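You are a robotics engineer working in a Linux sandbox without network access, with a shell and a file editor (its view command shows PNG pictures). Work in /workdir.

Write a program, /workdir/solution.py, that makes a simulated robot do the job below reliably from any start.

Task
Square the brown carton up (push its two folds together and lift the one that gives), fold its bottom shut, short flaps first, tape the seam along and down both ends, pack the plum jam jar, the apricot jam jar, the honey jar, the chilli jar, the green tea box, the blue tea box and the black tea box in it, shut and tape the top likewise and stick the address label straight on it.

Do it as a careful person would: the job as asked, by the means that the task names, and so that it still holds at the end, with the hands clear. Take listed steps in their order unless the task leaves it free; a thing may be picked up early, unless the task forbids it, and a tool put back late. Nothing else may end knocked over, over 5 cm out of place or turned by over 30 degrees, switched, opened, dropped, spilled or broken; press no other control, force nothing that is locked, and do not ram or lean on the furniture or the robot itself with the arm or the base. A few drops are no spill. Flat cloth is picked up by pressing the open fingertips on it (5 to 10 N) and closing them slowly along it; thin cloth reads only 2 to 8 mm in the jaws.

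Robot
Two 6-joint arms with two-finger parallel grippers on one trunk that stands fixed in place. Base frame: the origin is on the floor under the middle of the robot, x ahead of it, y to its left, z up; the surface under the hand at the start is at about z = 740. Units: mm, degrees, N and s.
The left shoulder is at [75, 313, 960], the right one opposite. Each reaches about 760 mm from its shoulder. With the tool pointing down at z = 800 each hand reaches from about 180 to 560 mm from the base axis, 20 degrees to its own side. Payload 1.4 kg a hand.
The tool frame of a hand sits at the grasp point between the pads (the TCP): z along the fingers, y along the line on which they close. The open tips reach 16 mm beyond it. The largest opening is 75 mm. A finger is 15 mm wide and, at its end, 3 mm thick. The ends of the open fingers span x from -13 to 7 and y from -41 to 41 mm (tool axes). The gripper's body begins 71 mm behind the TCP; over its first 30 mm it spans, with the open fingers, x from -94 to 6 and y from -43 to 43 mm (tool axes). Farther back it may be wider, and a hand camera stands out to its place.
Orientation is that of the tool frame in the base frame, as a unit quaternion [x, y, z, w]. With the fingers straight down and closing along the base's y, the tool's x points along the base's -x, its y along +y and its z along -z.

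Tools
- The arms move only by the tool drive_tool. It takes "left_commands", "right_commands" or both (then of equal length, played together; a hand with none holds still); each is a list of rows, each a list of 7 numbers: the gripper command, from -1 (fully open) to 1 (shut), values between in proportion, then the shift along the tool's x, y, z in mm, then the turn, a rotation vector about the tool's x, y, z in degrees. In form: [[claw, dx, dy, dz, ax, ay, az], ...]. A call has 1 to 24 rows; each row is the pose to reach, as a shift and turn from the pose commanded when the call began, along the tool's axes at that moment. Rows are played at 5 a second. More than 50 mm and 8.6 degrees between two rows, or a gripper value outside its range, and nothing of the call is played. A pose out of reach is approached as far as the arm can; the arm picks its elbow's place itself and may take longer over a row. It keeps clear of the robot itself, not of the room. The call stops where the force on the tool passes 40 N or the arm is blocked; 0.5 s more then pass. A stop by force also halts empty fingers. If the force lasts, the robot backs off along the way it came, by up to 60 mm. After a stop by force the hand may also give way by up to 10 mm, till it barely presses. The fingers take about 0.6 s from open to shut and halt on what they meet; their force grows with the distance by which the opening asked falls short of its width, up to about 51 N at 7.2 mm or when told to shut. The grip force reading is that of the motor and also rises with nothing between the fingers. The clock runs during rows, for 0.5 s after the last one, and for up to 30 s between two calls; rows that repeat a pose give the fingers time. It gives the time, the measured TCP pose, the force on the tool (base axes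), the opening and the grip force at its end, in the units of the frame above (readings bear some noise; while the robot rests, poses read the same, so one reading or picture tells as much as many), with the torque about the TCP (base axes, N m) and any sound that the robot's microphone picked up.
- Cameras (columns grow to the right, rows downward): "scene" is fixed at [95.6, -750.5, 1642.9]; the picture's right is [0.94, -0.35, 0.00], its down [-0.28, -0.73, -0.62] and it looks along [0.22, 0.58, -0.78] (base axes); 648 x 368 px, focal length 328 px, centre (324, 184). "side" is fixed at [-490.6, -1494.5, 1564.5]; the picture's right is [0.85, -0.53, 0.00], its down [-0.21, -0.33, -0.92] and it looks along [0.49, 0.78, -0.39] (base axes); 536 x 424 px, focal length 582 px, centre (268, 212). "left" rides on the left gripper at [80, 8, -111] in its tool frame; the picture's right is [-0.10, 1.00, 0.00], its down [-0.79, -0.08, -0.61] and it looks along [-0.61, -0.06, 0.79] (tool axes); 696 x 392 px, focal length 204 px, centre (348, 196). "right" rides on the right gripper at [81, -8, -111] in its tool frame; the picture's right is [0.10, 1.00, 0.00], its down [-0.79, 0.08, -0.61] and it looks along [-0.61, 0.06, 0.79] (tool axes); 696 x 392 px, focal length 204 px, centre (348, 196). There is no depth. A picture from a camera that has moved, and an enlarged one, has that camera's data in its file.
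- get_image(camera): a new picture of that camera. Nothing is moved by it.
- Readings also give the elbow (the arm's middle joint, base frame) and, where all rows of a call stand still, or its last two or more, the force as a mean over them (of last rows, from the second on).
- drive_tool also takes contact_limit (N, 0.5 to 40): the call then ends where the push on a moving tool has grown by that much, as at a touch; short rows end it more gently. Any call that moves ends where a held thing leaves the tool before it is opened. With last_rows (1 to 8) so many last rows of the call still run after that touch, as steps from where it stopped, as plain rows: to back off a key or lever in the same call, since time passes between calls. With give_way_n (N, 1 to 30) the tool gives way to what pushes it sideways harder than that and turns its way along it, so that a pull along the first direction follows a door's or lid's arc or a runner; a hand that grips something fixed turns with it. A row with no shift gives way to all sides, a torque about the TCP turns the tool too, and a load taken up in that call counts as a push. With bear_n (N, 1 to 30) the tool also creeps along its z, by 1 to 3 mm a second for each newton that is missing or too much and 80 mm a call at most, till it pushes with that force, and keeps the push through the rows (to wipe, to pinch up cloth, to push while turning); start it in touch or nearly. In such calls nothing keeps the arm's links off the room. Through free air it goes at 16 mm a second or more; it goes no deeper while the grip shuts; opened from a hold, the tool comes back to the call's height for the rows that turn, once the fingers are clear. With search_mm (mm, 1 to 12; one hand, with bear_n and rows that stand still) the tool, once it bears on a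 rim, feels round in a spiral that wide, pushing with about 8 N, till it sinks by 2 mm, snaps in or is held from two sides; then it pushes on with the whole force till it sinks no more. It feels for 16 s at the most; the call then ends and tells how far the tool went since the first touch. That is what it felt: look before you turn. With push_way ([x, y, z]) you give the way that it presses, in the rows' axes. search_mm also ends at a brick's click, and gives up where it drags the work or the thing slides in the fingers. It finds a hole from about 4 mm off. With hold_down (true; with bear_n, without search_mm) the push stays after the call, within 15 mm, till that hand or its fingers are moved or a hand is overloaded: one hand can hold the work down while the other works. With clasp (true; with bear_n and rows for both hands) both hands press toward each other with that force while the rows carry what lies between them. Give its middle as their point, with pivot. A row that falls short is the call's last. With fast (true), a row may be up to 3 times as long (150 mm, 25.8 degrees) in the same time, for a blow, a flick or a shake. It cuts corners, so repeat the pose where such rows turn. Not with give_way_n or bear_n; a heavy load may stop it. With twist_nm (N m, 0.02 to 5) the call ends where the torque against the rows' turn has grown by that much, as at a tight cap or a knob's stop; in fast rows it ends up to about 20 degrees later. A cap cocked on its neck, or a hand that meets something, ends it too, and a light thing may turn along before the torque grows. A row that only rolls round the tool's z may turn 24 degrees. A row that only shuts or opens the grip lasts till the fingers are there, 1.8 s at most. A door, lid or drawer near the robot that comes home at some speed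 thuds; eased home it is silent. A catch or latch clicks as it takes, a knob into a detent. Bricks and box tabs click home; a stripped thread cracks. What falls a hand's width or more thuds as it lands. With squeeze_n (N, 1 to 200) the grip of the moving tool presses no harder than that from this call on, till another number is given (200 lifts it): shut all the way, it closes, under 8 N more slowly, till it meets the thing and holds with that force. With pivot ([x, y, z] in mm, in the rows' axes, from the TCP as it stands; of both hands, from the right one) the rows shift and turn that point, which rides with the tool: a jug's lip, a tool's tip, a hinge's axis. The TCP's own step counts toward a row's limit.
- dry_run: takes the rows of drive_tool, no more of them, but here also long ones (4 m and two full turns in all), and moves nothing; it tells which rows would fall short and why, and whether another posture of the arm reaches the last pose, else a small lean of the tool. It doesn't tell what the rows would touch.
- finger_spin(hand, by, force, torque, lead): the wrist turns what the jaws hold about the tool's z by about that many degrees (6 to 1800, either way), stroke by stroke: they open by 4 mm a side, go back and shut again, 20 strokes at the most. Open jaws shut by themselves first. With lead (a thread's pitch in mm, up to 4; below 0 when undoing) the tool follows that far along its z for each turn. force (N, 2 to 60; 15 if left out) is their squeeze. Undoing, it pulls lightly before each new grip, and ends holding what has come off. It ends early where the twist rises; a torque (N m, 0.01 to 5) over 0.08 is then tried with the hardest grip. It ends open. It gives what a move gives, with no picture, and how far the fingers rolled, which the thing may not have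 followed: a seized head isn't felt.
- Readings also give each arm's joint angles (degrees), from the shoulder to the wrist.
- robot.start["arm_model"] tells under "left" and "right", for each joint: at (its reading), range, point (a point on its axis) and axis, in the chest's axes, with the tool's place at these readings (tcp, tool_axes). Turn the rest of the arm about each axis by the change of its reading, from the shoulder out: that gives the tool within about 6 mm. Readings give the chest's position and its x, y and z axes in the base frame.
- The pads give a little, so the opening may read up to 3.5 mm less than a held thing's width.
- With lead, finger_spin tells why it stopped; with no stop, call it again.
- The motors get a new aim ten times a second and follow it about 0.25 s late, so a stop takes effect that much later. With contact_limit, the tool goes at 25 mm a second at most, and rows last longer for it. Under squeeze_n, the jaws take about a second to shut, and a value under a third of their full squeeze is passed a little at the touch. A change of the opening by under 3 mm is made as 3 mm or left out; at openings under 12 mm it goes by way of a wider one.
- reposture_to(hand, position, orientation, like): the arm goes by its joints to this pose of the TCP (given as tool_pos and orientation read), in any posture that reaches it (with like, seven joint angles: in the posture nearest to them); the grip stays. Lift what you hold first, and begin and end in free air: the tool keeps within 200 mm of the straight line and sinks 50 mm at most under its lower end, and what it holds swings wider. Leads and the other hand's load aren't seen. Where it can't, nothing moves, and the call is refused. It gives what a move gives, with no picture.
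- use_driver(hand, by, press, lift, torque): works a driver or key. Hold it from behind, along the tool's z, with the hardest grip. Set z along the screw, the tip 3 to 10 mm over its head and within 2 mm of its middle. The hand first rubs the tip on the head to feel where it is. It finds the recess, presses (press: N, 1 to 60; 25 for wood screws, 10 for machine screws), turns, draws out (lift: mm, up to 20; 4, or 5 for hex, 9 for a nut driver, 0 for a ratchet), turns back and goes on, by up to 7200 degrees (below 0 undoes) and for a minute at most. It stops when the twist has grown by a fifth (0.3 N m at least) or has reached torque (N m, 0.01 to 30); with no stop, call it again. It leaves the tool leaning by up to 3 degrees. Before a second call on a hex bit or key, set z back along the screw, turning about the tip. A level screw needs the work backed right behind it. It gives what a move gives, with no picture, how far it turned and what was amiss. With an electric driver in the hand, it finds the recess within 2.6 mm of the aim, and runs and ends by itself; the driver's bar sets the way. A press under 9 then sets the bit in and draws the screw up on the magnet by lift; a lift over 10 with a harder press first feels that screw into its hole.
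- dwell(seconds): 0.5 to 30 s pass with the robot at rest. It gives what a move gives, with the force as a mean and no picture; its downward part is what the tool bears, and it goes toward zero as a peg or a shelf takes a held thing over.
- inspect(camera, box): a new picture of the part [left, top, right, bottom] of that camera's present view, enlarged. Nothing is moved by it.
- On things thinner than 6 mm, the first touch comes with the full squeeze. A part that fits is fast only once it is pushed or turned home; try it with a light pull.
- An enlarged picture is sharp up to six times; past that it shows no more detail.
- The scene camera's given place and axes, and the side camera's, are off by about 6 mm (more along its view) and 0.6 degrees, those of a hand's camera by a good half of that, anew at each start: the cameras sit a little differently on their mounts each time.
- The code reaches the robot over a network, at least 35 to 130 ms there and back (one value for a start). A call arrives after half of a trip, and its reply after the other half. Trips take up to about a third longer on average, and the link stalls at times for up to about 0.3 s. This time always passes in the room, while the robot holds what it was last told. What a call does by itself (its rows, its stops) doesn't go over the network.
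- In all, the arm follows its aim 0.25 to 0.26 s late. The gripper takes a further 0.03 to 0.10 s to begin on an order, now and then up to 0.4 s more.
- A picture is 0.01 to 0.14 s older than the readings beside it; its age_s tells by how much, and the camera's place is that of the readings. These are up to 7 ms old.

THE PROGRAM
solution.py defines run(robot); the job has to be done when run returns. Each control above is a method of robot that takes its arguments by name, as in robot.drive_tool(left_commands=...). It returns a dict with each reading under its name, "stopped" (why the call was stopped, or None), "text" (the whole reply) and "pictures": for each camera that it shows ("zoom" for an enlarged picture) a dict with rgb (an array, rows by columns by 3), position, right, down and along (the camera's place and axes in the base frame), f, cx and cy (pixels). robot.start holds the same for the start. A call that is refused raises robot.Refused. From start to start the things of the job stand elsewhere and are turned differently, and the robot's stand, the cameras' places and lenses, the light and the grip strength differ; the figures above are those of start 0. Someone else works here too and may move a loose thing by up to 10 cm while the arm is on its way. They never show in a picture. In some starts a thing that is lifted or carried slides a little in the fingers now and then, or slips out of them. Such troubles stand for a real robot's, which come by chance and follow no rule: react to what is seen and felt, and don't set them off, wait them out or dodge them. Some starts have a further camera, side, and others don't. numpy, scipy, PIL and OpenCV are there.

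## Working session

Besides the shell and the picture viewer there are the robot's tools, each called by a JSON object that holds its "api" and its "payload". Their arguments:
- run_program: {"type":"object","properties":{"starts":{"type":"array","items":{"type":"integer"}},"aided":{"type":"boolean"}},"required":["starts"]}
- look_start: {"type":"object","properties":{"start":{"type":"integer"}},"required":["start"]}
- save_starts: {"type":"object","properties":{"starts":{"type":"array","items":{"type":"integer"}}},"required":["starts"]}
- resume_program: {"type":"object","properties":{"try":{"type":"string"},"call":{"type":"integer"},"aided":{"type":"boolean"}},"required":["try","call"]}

Start 0 reads:
time: 0.0
left_tool_pos: [242.6, 487.4, 1026.1]
left_orientation: [-0.005, 1.0, 0.004, -0.003]
left_wrist_force: [0.6, 0.6, -0.2]
left_moment: [-0.01, 0.01, -0.03]
left_gripper_width: 74.9
left_grip_force: 0.0
left_joint angles: [-39.4, 5.6, 0.0, 88.3, 86.1, 90.5, -38.8]
left_elbow: [94.9, 328.9, 1222.9]
right_tool_pos: [266.5, -51.3, 1001.5]
right_orientation: [-0.008, 1.0, -0.001, 0.0]
right_wrist_force: [-0.2, -0.5, -0.6]
right_moment: [0.04, -0.01, 0.04]
right_gripper_width: 74.9
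right_grip_force: 0.0
right_joint angles: [44.9, 18.4, 0.0, 78.2, 83.4, 90.1, 44.0]
right_elbow: [133.1, -227.1, 1210.1]
chest position: [0.1, 0.0, 959.9]
chest axes: [[1.0, 0.0, 0.0], [0.0, 1.0, 0.0], [0.0, 0.0, 1.0]]
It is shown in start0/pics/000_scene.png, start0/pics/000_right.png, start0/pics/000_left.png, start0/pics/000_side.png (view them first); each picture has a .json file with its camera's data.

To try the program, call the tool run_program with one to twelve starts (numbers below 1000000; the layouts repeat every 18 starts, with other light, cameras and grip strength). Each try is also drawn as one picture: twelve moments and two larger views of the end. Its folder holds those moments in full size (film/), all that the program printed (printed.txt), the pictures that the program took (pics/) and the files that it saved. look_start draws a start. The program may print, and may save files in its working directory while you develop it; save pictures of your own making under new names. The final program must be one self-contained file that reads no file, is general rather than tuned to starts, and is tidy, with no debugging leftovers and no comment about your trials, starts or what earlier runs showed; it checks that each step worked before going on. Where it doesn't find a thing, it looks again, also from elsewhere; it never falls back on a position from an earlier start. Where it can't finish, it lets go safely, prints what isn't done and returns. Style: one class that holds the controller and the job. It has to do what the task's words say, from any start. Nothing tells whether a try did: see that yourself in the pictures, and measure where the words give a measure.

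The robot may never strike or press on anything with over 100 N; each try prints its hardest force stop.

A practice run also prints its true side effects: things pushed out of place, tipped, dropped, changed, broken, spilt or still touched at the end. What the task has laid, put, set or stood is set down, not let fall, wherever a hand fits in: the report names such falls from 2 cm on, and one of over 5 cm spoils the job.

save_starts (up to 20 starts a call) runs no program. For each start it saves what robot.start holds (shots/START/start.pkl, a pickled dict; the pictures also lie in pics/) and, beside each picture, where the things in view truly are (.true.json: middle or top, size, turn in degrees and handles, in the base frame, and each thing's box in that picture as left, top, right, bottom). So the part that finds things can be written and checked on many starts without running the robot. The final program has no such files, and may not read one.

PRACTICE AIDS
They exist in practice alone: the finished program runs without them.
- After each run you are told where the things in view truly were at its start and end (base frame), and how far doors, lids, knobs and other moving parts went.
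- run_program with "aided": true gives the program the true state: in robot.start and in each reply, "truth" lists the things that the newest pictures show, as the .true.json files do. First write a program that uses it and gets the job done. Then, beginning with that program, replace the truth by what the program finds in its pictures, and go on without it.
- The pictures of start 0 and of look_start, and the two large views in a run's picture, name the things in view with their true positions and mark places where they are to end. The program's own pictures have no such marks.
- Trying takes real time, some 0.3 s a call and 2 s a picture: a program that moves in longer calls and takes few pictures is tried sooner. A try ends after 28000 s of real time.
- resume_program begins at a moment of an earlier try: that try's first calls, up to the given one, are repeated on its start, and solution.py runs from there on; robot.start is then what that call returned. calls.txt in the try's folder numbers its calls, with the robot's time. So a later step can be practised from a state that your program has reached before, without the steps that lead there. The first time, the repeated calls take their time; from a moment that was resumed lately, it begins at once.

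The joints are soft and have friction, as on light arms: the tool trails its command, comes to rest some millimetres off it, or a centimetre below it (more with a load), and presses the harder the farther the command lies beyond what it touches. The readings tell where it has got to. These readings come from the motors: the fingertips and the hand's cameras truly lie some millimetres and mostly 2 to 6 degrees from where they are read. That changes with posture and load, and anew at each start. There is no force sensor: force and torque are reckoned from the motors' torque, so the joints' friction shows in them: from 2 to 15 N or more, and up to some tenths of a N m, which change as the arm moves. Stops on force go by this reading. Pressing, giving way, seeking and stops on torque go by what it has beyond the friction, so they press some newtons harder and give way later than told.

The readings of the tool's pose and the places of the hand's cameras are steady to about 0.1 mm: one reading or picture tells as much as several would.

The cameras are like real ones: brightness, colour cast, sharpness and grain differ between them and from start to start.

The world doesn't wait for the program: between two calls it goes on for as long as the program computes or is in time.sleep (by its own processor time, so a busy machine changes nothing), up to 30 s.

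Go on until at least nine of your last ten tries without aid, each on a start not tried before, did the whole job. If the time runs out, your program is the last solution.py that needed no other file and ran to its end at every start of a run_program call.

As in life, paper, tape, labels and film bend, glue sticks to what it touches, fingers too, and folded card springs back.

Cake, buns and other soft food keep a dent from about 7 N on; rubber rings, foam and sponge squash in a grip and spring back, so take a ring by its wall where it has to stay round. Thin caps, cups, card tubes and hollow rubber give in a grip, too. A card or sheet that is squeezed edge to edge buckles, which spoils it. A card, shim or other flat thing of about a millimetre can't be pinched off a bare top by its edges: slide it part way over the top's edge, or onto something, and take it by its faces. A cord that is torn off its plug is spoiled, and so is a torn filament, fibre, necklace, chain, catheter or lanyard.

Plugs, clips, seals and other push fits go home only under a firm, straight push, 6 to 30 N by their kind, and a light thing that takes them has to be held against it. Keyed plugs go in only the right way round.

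```bash
cd /workdir; ls -laR . | head -50; cat start0/pics/*.json; nproc; free -g; python3 --version
```

```text
.:
total 16
drwxr-xr-x  4 agent agent 4096 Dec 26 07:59 .
drwxr-xr-x 22 root  root  4096 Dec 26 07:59 ..
drwxr-xr-x  2 agent agent 4096 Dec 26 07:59 pics
drwxr-xr-x  3 agent agent 4096 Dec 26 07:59 start0

./pics:
total 8
drwxr-xr-x 2 agent agent 4096 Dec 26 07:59 .
drwxr-xr-x 4 agent agent 4096 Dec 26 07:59 ..

./start0:
total 12
drwxr-xr-x 3 agent agent 4096 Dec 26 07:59 .
drwxr-xr-x 4 agent agent 4096 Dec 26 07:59 ..
drwxr-xr-x 2 agent agent 4096 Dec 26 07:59 pics

./start0/pics:
total 1448
drwxr-xr-x 2 agent agent   4096 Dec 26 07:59 .
drwxr-xr-x 3 agent agent   4096 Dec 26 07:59 ..
-rw-r--r-- 1 agent agent    197 Jan  1  1970 000_left.json
-rw-r--r-- 1 agent agent 368371 Jan  1  1970 000_left.png
-rw-r--r-- 1 agent agent    197 Jan  1  1970 000_right.json
-rw-r--r-- 1 agent agent 342556 Jan  1  1970 000_right.png
-rw-r--r-- 1 agent agent    193 Jan  1  1970 000_scene.json
-rw-r--r-- 1 agent agent 371372 Jan  1  1970 000_scene.png
-rw-r--r-- 1 agent agent    197 Jan  1  1970 000_side.json
-rw-r--r-- 1 agent agent 372323 Jan  1  1970 000_side.png
{"position": [162.1, 493.5, 1137.8], "right": [0.0878, 0.9961, 0.0081], "down": [0.7911, -0.0747, 0.6071], "along": [0.6053, -0.0469, -0.7946], "f": 204.2, "cx": 348.0, "cy": 196.0, "age_s": 0.094}{"position": [185.4, -60.3, 1112.0], "right": [-0.1128, 0.9936, -0.0018], "down": [0.7855, 0.0902, 0.6122], "along": [0.6085, 0.0677, -0.7906], "f": 204.2, "cx": 348.0, "cy": 196.0, "age_s": 0.116}{"position": [95.6, -750.5, 1642.9], "right": [0.936, -0.3521, 0.0], "down": [-0.275, -0.7309, -0.6246], "along": [0.2199, 0.5846, -0.781], "f": 328.4, "cx": 324.0, "cy": 184.0, "age_s": 0.108}{"position": [-490.6, -1494.5, 1564.5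], "right": [0.8472, -0.5313, 0.0], "down": [-0.2076, -0.331, -0.9205], "along": [0.4891, 0.7798, -0.3907], "f": 582.5, "cx": 268.0, "cy": 212.0, "age_s": 0.11}2
               total        used        free      shared  buff/cache   available
Mem:               3           0           3           0           0           3
Swap:              0           0           0
Python 3.13.15
```

View /workdir/start0/pics/000_scene.png

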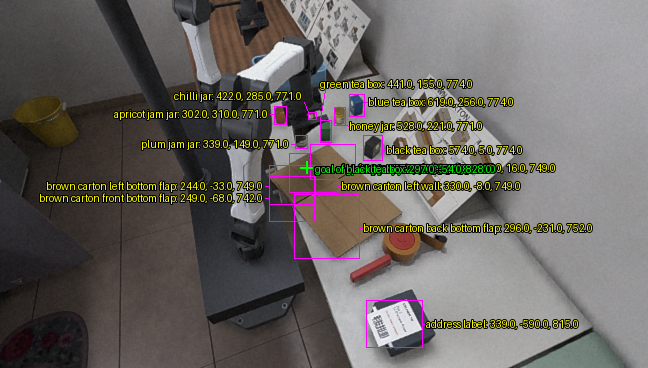

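View /workdir/start0/pics/000_right.png

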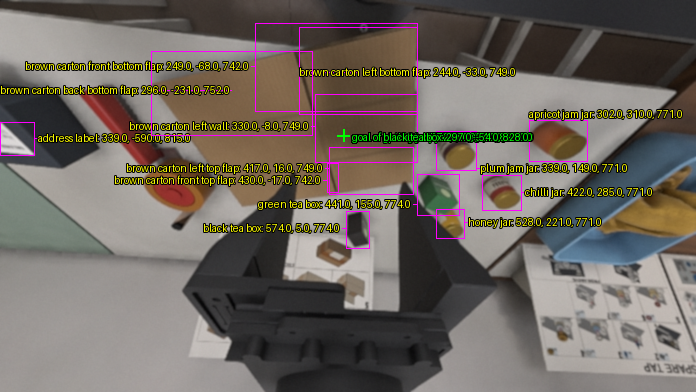

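View /workdir/start0/pics/000_left.png

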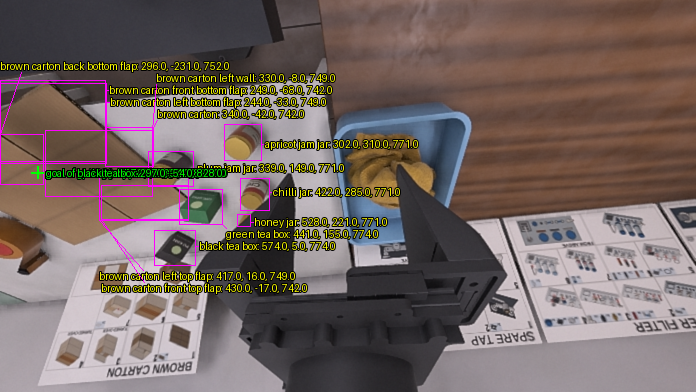

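View /workdir/start0/pics/000_side.png

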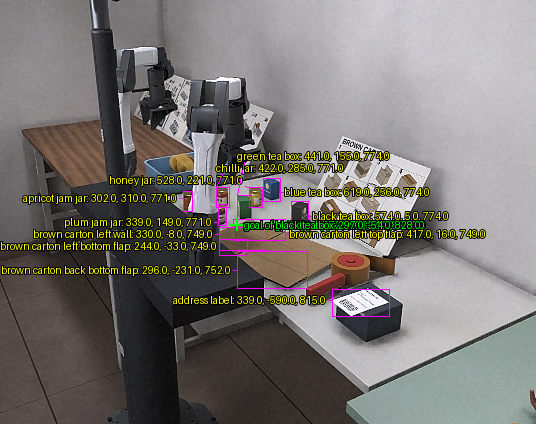

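{"api": "save_starts", "payload": {"starts": [0,1,2,3,4,5,6,7,8,9,10,11,12,13,14,15,16,17]}}

```text
shots/0: start.pkl, pics/000_scene.true.json, pics/000_right.true.json, pics/000_left.true.json, pics/000_side.true.json
shots/1: start.pkl, pics/000_scene.true.json, pics/000_right.true.json, pics/000_left.true.json, pics/000_side.true.json
shots/2: start.pkl, pics/000_scene.true.json, pics/000_right.true.json, pics/000_left.true.json, pics/000_side.true.json
shots/3: start.pkl, pics/000_scene.true.json, pics/000_right.true.json, pics/000_left.true.json, pics/000_side.true.json
shots/4: start.pkl, pics/000_scene.true.json, pics/000_right.true.json, pics/000_left.true.json, pics/000_side.true.json
shots/5: start.pkl, pics/000_scene.true.json, pics/000_right.true.json, pics/000_left.true.json, pics/000_side.true.json
shots/6: start.pkl, pics/000_scene.true.json, pics/000_right.true.json, pics/000_left.true.json, pics/000_side.true.json
shots/7: start.pkl, pics/000_scene.true.json, pics/000_right.true.json, pics/000_left.true.json, pics/000_side.true.json
shots/8: start.pkl, pics/000_scene.true.json, pics/000_right.true.json, pics/000_left.true.json, pics/000_side.true.json
shots/9: start.pkl, pics/000_scene.true.json, pics/000_right.true.json, pics/000_left.true.json, pics/000_side.true.json
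shots/10: start.pkl, pics/000_scene.true.json, pics/000_right.true.json, pics/000_left.true.json, pics/000_side.true.json
shots/11: start.pkl, pics/000_scene.true.json, pics/000_right.true.json, pics/000_left.true.json, pics/000_side.true.json
shots/12: start.pkl, pics/000_scene.true.json, pics/000_right.true.json, pics/000_left.true.json, pics/000_side.true.json
shots/13: start.pkl, pics/000_scene.true.json, pics/000_right.true.json, pics/000_left.true.json, pics/000_side.true.json
shots/14: start.pkl, pics/000_scene.true.json, pics/000_right.true.json, pics/000_left.true.json, pics/000_side.true.json
shots/15: start.pkl, pics/000_scene.true.json, pics/000_right.true.json, pics/000_left.true.json, pics/000_side.true.json
shots/16: start.pkl, pics/000_scene.true.json, pics/000_right.true.json, pics/000_left.true.json, pics/000_side.true.json
shots/17: start.pkl, pics/000_scene.true.json, pics/000_right.true.json, pics/000_left.true.json, pics/000_side.true.json
```

```bash
cd /workdir; ls shots/0/pics; python3 -c "
import pickle,json
s=pickle.load(open('shots/0/start.pkl','rb'))
for k,v in s.items():
    if k=='pictures':
        for c,p in v.items(): print(c,{a:(b.shape if a=='rgb' else b) for a,b in p.items()})
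    else: print(k,':',v)
"; for c in scene right left side; do echo $c; cat shots/0/pics/000_$c.true.json; echo; done; pip list 2>/dev/null
```

```text
000_left.json
000_left.png
000_left.true.json
000_right.json
000_right.png
000_right.true.json
000_scene.json
000_scene.png
000_scene.true.json
000_side.json
000_side.png
000_side.true.json
stopped : None
text : time: 0.0
left_tool_pos: [242.6, 487.4, 1026.1]
left_orientation: [-0.005, 1.0, 0.004, -0.003]
left_wrist_force: [0.6, 0.6, -0.2]
left_moment: [-0.01, 0.01, -0.03]
left_gripper_width: 74.9
left_grip_force: 0.0
left_joint angles: [-39.4, 5.6, 0.0, 88.3, 86.1, 90.5, -38.8]
left_elbow: [94.9, 328.9, 1222.9]
right_tool_pos: [266.5, -51.3, 1001.5]
right_orientation: [-0.008, 1.0, -0.001, 0.0]
right_wrist_force: [-0.2, -0.5, -0.6]
right_moment: [0.04, -0.01, 0.04]
right_gripper_width: 74.9
right_grip_force: 0.0
right_joint angles: [44.9, 18.4, 0.0, 78.2, 83.4, 90.1, 44.0]
right_elbow: [133.1, -227.1, 1210.1]
chest position: [0.1, 0.0, 959.9]
chest axes: [[1.0, 0.0, 0.0], [0.0, 1.0, 0.0], [0.0, 0.0, 1.0]]
time : 0.0
left_tool_pos : [242.6, 487.4, 1026.1]
left_orientation : [-0.005, 1.0, 0.004, -0.003]
left_wrist_force : [0.6, 0.6, -0.2]
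left_moment : [-0.01, 0.01, -0.03]
left_gripper_width : 74.9
left_grip_force : 0.0
left_joint angles : [-39.4, 5.6, 0.0, 88.3, 86.1, 90.5, -38.8]
left_elbow : [94.9, 328.9, 1222.9]
right_tool_pos : [266.5, -51.3, 1001.5]
right_orientation : [-0.008, 1.0, -0.001, 0.0]
right_wrist_force : [-0.2, -0.5, -0.6]
right_moment : [0.04, -0.01, 0.04]
right_gripper_width : 74.9
right_grip_force : 0.0
right_joint angles : [44.9, 18.4, 0.0, 78.2, 83.4, 90.1, 44.0]
right_elbow : [133.1, -227.1, 1210.1]
chest position : [0.1, 0.0, 959.9]
chest axes : [[1.0, 0.0, 0.0], [0.0, 1.0, 0.0], [0.0, 0.0, 1.0]]
scene {'position': array([  95.6, -750.5, 1642.9]), 'right': array([ 0.936 , -0.3521,  0.    ]), 'down': array([-0.275 , -0.7309, -0.6246]), 'along': array([ 0.2199,  0.5846, -0.781 ]), 'f': 328.4, 'cx': 324.0, 'cy': 184.0, 'age_s': 0.108, 'rgb': (368, 648, 3)}
right {'position': array([ 185.4,  -60.3, 1112. ]), 'right': array([-0.1128,  0.9936, -0.0018]), 'down': array([0.7855, 0.0902, 0.6122]), 'along': array([ 0.6085,  0.0677, -0.7906]), 'f': 204.2, 'cx': 348.0, 'cy': 196.0, 'age_s': 0.116, 'rgb': (392, 696, 3)}
left {'position': array([ 162.1,  493.5, 1137.8]), 'right': array([0.0878, 0.9961, 0.0081]), 'down': array([ 0.7911, -0.0747,  0.6071]), 'along': array([ 0.6053, -0.0469, -0.7946]), 'f': 204.2, 'cx': 348.0, 'cy': 196.0, 'age_s': 0.094, 'rgb': (392, 696, 3)}
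side {'position': array([ -490.6, -1494.5,  1564.5]), 'right': array([ 0.8472, -0.5313,  0.    ]), 'down': array([-0.2076, -0.331 , -0.9205]), 'along': array([ 0.4891,  0.7798, -0.3907]), 'f': 582.5, 'cx': 268.0, 'cy': 212.0, 'age_s': 0.11, 'rgb': (424, 536, 3)}
arm_model : {'left': {'at': [-39.39, 5.55, 0.0, 88.31, 86.08, 90.55, -38.81], 'range': [[-148.0, 173.0], [-88.0, 118.0], [0.0, 0.0], [2.0, 175.0], [-88.0, 88.0], [2.0, 178.0], [-118.0, 118.0]], 'point': [[60.0, 300.0, -40.9], [75.5, 312.7, 0.0], [75.5, 312.7, 0.0], [95.2, 328.9, 262.8], [287.3, 486.5, 306.1], [317.8, 511.7, 232.2], [287.1, 486.9, 196.8]], 'axis': [[0.0, 0.0, -1.0], [-0.6345, 0.7729, 0.0], [0.0, 0.0, 0.0], [-0.6345, 0.7729, 0.0], [-0.6345, 0.7729, 0.0], [0.7729, 0.6345, 0.0011], [0.0052, -0.0081, 1.0]], 'slides': [False, False, False, False, False, False, False], 'tcp': [242.4, 487.5, 66.1], 'tool_axes': [[-0.9999, -0.01, 0.0051], [-0.01, 0.9999, 0.0082], [-0.0052, 0.0081, -1.0]]}, 'right': {'at': [44.92, 18.44, 0.0, 78.18, 83.44, 90.11, 44.0], 'range': [[-148.0, 173.0], [-88.0, 118.0], [0.0, 0.0], [2.0, 175.0], [-88.0, 88.0], [2.0, 178.0], [-118.0, 118.0]], 'point': [[60.0, -300.0, -40.9], [74.1, -285.9, 0.0], [74.1, -285.9, 0.0], [133.3, -226.9, 250.4], [310.5, -50.2, 281.8], [338.4, -22.3, 207.8], [310.5, -50.3, 172.5]], 'axis': [[0.0, 0.0, 1.0], [-0.7062, 0.7081, 0.0], [0.0, 0.0, 0.0], [-0.7062, 0.7081, 0.0], [-0.7062, 0.7081, 0.0], [-0.7081, -0.7062, 0.001], [0.0006, -0.0021, -1.0]], 'slides': [False, False, False, False, False, False, False], 'tcp': [266.6, -51.3, 41.5], 'tool_axes': [[-0.9999, -0.0161, -0.0006], [-0.0161, 0.9999, -0.0021], [0.0006, -0.0021, -1.0]]}}
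scene
{"time_s": 0.0, "things": [{"name": "brown carton", "centre": [340.0, -42.0, 742.0], "size": [240.0, 101.0, 4.0], "yaw": -74.0, "tilt": 0, "foot_top_z": [740.0, 743.0]}, {"name": "plum jam jar", "centre": [339.0, 149.0, 771.0], "size": [46.0, 46.0, 62.0], "yaw": -44.0, "tilt": 0, "foot_top_z": [740.0, 802.0], "box": [295, 135, 307, 148]}, {"name": "brown carton inside", "top": [297.0, -54.0, 828.0], "size": [228.0, 158.0], "yaw": -74.0}, {"name": "apricot jam jar", "centre": [302.0, 310.0, 771.0], "size": [46.0, 46.0, 62.0], "yaw": 149.0, "tilt": 0, "foot_top_z": [740.0, 802.0], "box": [274, 106, 286, 124]}, {"name": "honey jar", "centre": [528.0, 221.0, 771.0], "size": [46.0, 46.0, 62.0], "yaw": 53.0, "tilt": 0, "foot_top_z": [740.0, 802.0], "box": [334, 107, 345, 125]}, {"name": "chilli jar", "centre": [422.0, 285.0, 771.0], "size": [46.0, 46.0, 62.0], "yaw": -81.0, "tilt": 0, "foot_top_z": [740.0, 802.0], "box": [308, 112, 316, 119]}, {"name": "green tea box", "centre": [441.0, 155.0, 774.0], "size": [52.0, 40.0, 68.0], "yaw": -108.0, "tilt": 0, "foot_top_z": [740.0, 808.0], "box": [320, 120, 331, 142]}, {"name": "blue tea box", "centre": [619.0, 256.0, 774.0], "size": [52.0, 40.0, 68.0], "yaw": 93.0, "tilt": 0, "foot_top_z": [740.0, 808.0], "box": [349, 94, 364, 116]}, {"name": "black tea box", "centre": [574.0, 5.0, 774.0], "size": [52.0, 40.0, 68.0], "yaw": -152.0, "tilt": 0, "foot_top_z": [740.0, 808.0], "box": [363, 135, 382, 160]}, {"name": "address label", "centre": [339.0, -590.0, 815.0], "size": [76.0, 114.0, 0.0], "yaw": -91.0, "tilt": 0, "foot_top_z": [814.0, 816.0], "box": [366, 300, 422, 347]}, {"name": "brown carton left bottom flap", "centre": [244.0, -33.0, 749.0], "handles": [[218.0, -69.0, 750.0]], "moves": "turns", "axis": [0.27, -0.96, 0.03],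 "pivot": [285.0, -21.0, 749.0], "now": 0.0, "shut_open": [90.0, 0.0], "box": [269, 165, 315, 204]}, {"name": "brown carton front bottom flap", "centre": [249.0, -68.0, 742.0], "handles": [[205.0, -40.0, 742.0]], "moves": "turns", "axis": [-0.27, 0.96, 0.0], "pivot": [291.0, -56.0, 742.0], "now": 0.0, "shut_open": [90.0, 0.0], "box": [269, 176, 314, 221]}, {"name": "brown carton left wall", "centre": [330.0, -8.0, 749.0], "moves": "turns", "axis": [-0.96, -0.27, 0.0], "pivot": [353.0, -90.0, 750.0], "now": 2.0, "shut_open": [90.0, 0.0], "box": [289, 153, 337, 192]}, {"name": "brown carton left top flap", "centre": [417.0, 16.0, 749.0], "handles": [[450.0, 25.0, 749.0]], "moves": "turns", "axis": [-0.27, 0.96, -0.03], "pivot": [375.0, 4.0, 749.0], "now": 0.0, "shut_open": [90.0, 0.0], "box": [310, 144, 355, 179]}, {"name": "brown carton front top flap", "centre": [430.0, -17.0, 742.0], "handles": [[463.0, -7.0, 742.0]], "moves": "turns", "axis": [0.27, -0.96, 0.0], "pivot": [388.0, -29.0, 742.0], "now": 0.0, "shut_open": [90.0, 0.0]}, {"name": "brown carton back bottom flap", "centre": [296.0, -231.0, 752.0], "handles": [[273.0, -278.0, 752.0]], "moves": "turns", "axis": [0.27, -0.96, 0.0], "pivot": [337.0, -220.0, 752.0], "now": 0.0, "shut_open": [90.0, 0.0], "box": [294, 194, 359, 258]}]}
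right
{"time_s": 0.0, "things": [{"name": "brown carton", "centre": [340.0, -42.0, 742.0], "size": [240.0, 101.0, 4.0], "yaw": -74.0, "tilt": 0, "foot_top_z": [740.0, 743.0]}, {"name": "plum jam jar", "centre": [339.0, 149.0, 771.0], "size": [46.0, 46.0, 62.0], "yaw": -44.0, "tilt": 0, "foot_top_z": [740.0, 802.0], "box": [436, 131, 476, 170]}, {"name": "brown carton inside", "top": [297.0, -54.0, 828.0], "size": [228.0, 158.0], "yaw": -74.0}, {"name": "apricot jam jar", "centre": [302.0, 310.0, 771.0], "size": [46.0, 46.0, 62.0], "yaw": 149.0, "tilt": 0, "foot_top_z": [740.0, 802.0], "box": [529, 120, 587, 161]}, {"name": "honey jar", "centre": [528.0, 221.0, 771.0], "size": [46.0, 46.0, 62.0], "yaw": 53.0, "tilt": 0, "foot_top_z": [740.0, 802.0], "box": [436, 209, 464, 238]}, {"name": "chilli jar", "centre": [422.0, 285.0, 771.0], "size": [46.0, 46.0, 62.0], "yaw": -81.0, "tilt": 0, "foot_top_z": [740.0, 802.0], "box": [482, 175, 521, 210]}, {"name": "green tea box", "centre": [441.0, 155.0, 774.0], "size": [52.0, 40.0, 68.0], "yaw": -108.0, "tilt": 0, "foot_top_z": [740.0, 808.0], "box": [417, 174, 459, 215]}, {"name": "blue tea box", "centre": [619.0, 256.0, 774.0], "size": [52.0, 40.0, 68.0], "yaw": 93.0, "tilt": 0, "foot_top_z": [740.0, 808.0]}, {"name": "black tea box", "centre": [574.0, 5.0, 774.0], "size": [52.0, 40.0, 68.0], "yaw": -152.0, "tilt": 0, "foot_top_z": [740.0, 808.0], "box": [346, 211, 369, 248]}, {"name": "address label", "centre": [339.0, -590.0, 815.0], "size": [76.0, 114.0, 0.0], "yaw": -91.0, "tilt": 0, "foot_top_z": [814.0, 816.0], "box": [0, 122, 34, 155]}, {"name": "brown carton left bottom flap", "centre": [244.0, -33.0, 749.0], "handles": [[218.0, -69.0, 750.0]], "moves": "turns", "axis": [0.27, -0.96, 0.03], "pivot": [285.0, -21.0, 749.0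], "now": 0.0, "shut_open": [90.0, 0.0], "box": [299, 27, 417, 114]}, {"name": "brown carton front bottom flap", "centre": [249.0, -68.0, 742.0], "handles": [[205.0, -40.0, 742.0]], "moves": "turns", "axis": [-0.27, 0.96, 0.0], "pivot": [291.0, -56.0, 742.0], "now": 0.0, "shut_open": [90.0, 0.0], "box": [255, 23, 417, 111]}, {"name": "brown carton left wall", "centre": [330.0, -8.0, 749.0], "moves": "turns", "axis": [-0.96, -0.27, 0.0], "pivot": [353.0, -90.0, 750.0], "now": 2.0, "shut_open": [90.0, 0.0], "box": [315, 94, 417, 162]}, {"name": "brown carton left top flap", "centre": [417.0, 16.0, 749.0], "handles": [[450.0, 25.0, 749.0]], "moves": "turns", "axis": [-0.27, 0.96, -0.03], "pivot": [375.0, 4.0, 749.0], "now": 0.0, "shut_open": [90.0, 0.0], "box": [329, 147, 413, 194]}, {"name": "brown carton front top flap", "centre": [430.0, -17.0, 742.0], "handles": [[463.0, -7.0, 742.0]], "moves": "turns", "axis": [0.27, -0.96, 0.0], "pivot": [388.0, -29.0, 742.0], "now": 0.0, "shut_open": [90.0, 0.0], "box": [327, 163, 338, 192]}, {"name": "brown carton back bottom flap", "centre": [296.0, -231.0, 752.0], "handles": [[273.0, -278.0, 752.0]], "moves": "turns", "axis": [0.27, -0.96, 0.0], "pivot": [337.0, -220.0, 752.0], "now": 0.0, "shut_open": [90.0, 0.0], "box": [151, 51, 312, 135]}]}
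left
{"time_s": 0.0, "things": [{"name": "brown carton", "centre": [340.0, -42.0, 742.0], "size": [240.0, 101.0, 4.0], "yaw": -74.0, "tilt": 0, "foot_top_z": [740.0, 743.0], "box": [105, 127, 153, 166]}, {"name": "plum jam jar", "centre": [339.0, 149.0, 771.0], "size": [46.0, 46.0, 62.0], "yaw": -44.0, "tilt": 0, "foot_top_z": [740.0, 802.0], "box": [148, 151, 193, 186]}, {"name": "brown carton inside", "top": [297.0, -54.0, 828.0], "size": [228.0, 158.0], "yaw": -74.0}, {"name": "apricot jam jar", "centre": [302.0, 310.0, 771.0], "size": [46.0, 46.0, 62.0], "yaw": 149.0, "tilt": 0, "foot_top_z": [740.0, 802.0], "box": [224, 124, 261, 160]}, {"name": "honey jar", "centre": [528.0, 221.0, 771.0], "size": [46.0, 46.0, 62.0], "yaw": 53.0, "tilt": 0, "foot_top_z": [740.0, 802.0], "box": [237, 214, 250, 226]}, {"name": "chilli jar", "centre": [422.0, 285.0, 771.0], "size": [46.0, 46.0, 62.0], "yaw": -81.0, "tilt": 0, "foot_top_z": [740.0, 802.0], "box": [240, 178, 269, 210]}, {"name": "green tea box", "centre": [441.0, 155.0, 774.0], "size": [52.0, 40.0, 68.0], "yaw": -108.0, "tilt": 0, "foot_top_z": [740.0, 808.0], "box": [179, 189, 222, 224]}, {"name": "blue tea box", "centre": [619.0, 256.0, 774.0], "size": [52.0, 40.0, 68.0], "yaw": 93.0, "tilt": 0, "foot_top_z": [740.0, 808.0]}, {"name": "black tea box", "centre": [574.0, 5.0, 774.0], "size": [52.0, 40.0, 68.0], "yaw": -152.0, "tilt": 0, "foot_top_z": [740.0, 808.0], "box": [154, 230, 195, 265]}, {"name": "address label", "centre": [339.0, -590.0, 815.0], "size": [76.0, 114.0, 0.0], "yaw": -91.0, "tilt": 0, "foot_top_z": [814.0, 816.0]}, {"name": "brown carton left bottom flap", "centre": [244.0, -33.0, 749.0], "handles": [[218.0, -69.0, 750.0]], "moves": "turns", "axis": [0.27, -0.96, 0.03], "pivot": [285.0, -21.0, 749.0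], "now": 0.0, "shut_open": [90.0, 0.0], "box": [0, 83, 106, 163]}, {"name": "brown carton front bottom flap", "centre": [249.0, -68.0, 742.0], "handles": [[205.0, -40.0, 742.0]], "moves": "turns", "axis": [-0.27, 0.96, 0.0], "pivot": [291.0, -56.0, 742.0], "now": 0.0, "shut_open": [90.0, 0.0], "box": [0, 80, 105, 161]}, {"name": "brown carton left wall", "centre": [330.0, -8.0, 749.0], "moves": "turns", "axis": [-0.96, -0.27, 0.0], "pivot": [353.0, -90.0, 750.0], "now": 2.0, "shut_open": [90.0, 0.0], "box": [45, 130, 152, 196]}, {"name": "brown carton left top flap", "centre": [417.0, 16.0, 749.0], "handles": [[450.0, 25.0, 749.0]], "moves": "turns", "axis": [-0.27, 0.96, -0.03], "pivot": [375.0, 4.0, 749.0], "now": 0.0, "shut_open": [90.0, 0.0], "box": [99, 173, 188, 220]}, {"name": "brown carton front top flap", "centre": [430.0, -17.0, 742.0], "handles": [[463.0, -7.0, 742.0]], "moves": "turns", "axis": [0.27, -0.96, 0.0], "pivot": [388.0, -29.0, 742.0], "now": 0.0, "shut_open": [90.0, 0.0], "box": [101, 185, 188, 219]}, {"name": "brown carton back bottom flap", "centre": [296.0, -231.0, 752.0], "handles": [[273.0, -278.0, 752.0]], "moves": "turns", "axis": [0.27, -0.96, 0.0], "pivot": [337.0, -220.0, 752.0], "now": 0.0, "shut_open": [90.0, 0.0], "box": [0, 134, 43, 184]}]}
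side
{"time_s": 0.0, "things": [{"name": "brown carton", "centre": [340.0, -42.0, 742.0], "size": [240.0, 101.0, 4.0], "yaw": -74.0, "tilt": 0, "foot_top_z": [740.0, 743.0]}, {"name": "plum jam jar", "centre": [339.0, 149.0, 771.0], "size": [46.0, 46.0, 62.0], "yaw": -44.0, "tilt": 0, "foot_top_z": [740.0, 802.0], "box": [218, 204, 226, 225]}, {"name": "brown carton inside", "top": [297.0, -54.0, 828.0], "size": [228.0, 158.0], "yaw": -74.0}, {"name": "apricot jam jar", "centre": [302.0, 310.0, 771.0], "size": [46.0, 46.0, 62.0], "yaw": 149.0, "tilt": 0, "foot_top_z": [740.0, 802.0], "box": [183, 191, 192, 211]}, {"name": "honey jar", "centre": [528.0, 221.0, 771.0], "size": [46.0, 46.0, 62.0], "yaw": 53.0, "tilt": 0, "foot_top_z": [740.0, 802.0], "box": [249, 187, 262, 207]}, {"name": "chilli jar", "centre": [422.0, 285.0, 771.0], "size": [46.0, 46.0, 62.0], "yaw": -81.0, "tilt": 0, "foot_top_z": [740.0, 802.0], "box": [216, 187, 229, 207]}, {"name": "green tea box", "centre": [441.0, 155.0, 774.0], "size": [52.0, 40.0, 68.0], "yaw": -108.0, "tilt": 0, "foot_top_z": [740.0, 808.0], "box": [237, 195, 251, 219]}, {"name": "blue tea box", "centre": [619.0, 256.0, 774.0], "size": [52.0, 40.0, 68.0], "yaw": 93.0, "tilt": 0, "foot_top_z": [740.0, 808.0], "box": [263, 178, 280, 201]}, {"name": "black tea box", "centre": [574.0, 5.0, 774.0], "size": [52.0, 40.0, 68.0], "yaw": -152.0, "tilt": 0, "foot_top_z": [740.0, 808.0], "box": [291, 201, 308, 227]}, {"name": "address label", "centre": [339.0, -590.0, 815.0], "size": [76.0, 114.0, 0.0], "yaw": -91.0, "tilt": 0, "foot_top_z": [814.0, 816.0], "box": [332, 289, 389, 316]}, {"name": "brown carton left bottom flap", "centre": [244.0, -33.0, 749.0], "handles": [[218.0, -69.0, 750.0]], "moves": "turns", "axis": [0.27, -0.96, 0.03],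 "pivot": [285.0, -21.0, 749.0], "now": 0.0, "shut_open": [90.0, 0.0], "box": [219, 239, 247, 255]}, {"name": "brown carton front bottom flap", "centre": [249.0, -68.0, 742.0], "handles": [[205.0, -40.0, 742.0]], "moves": "turns", "axis": [-0.27, 0.96, 0.0], "pivot": [291.0, -56.0, 742.0], "now": 0.0, "shut_open": [90.0, 0.0]}, {"name": "brown carton left wall", "centre": [330.0, -8.0, 749.0], "moves": "turns", "axis": [-0.96, -0.27, 0.0], "pivot": [353.0, -90.0, 750.0], "now": 2.0, "shut_open": [90.0, 0.0], "box": [219, 227, 267, 250]}, {"name": "brown carton left top flap", "centre": [417.0, 16.0, 749.0], "handles": [[450.0, 25.0, 749.0]], "moves": "turns", "axis": [-0.27, 0.96, -0.03], "pivot": [375.0, 4.0, 749.0], "now": 0.0, "shut_open": [90.0, 0.0], "box": [233, 219, 285, 240]}, {"name": "brown carton front top flap", "centre": [430.0, -17.0, 742.0], "handles": [[463.0, -7.0, 742.0]], "moves": "turns", "axis": [0.27, -0.96, 0.0], "pivot": [388.0, -29.0, 742.0], "now": 0.0, "shut_open": [90.0, 0.0]}, {"name": "brown carton back bottom flap", "centre": [296.0, -231.0, 752.0], "handles": [[273.0, -278.0, 752.0]], "moves": "turns", "axis": [0.27, -0.96, 0.0], "pivot": [337.0, -220.0, 752.0], "now": 0.0, "shut_open": [90.0, 0.0], "box": [237, 251, 307, 288]}]}
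```

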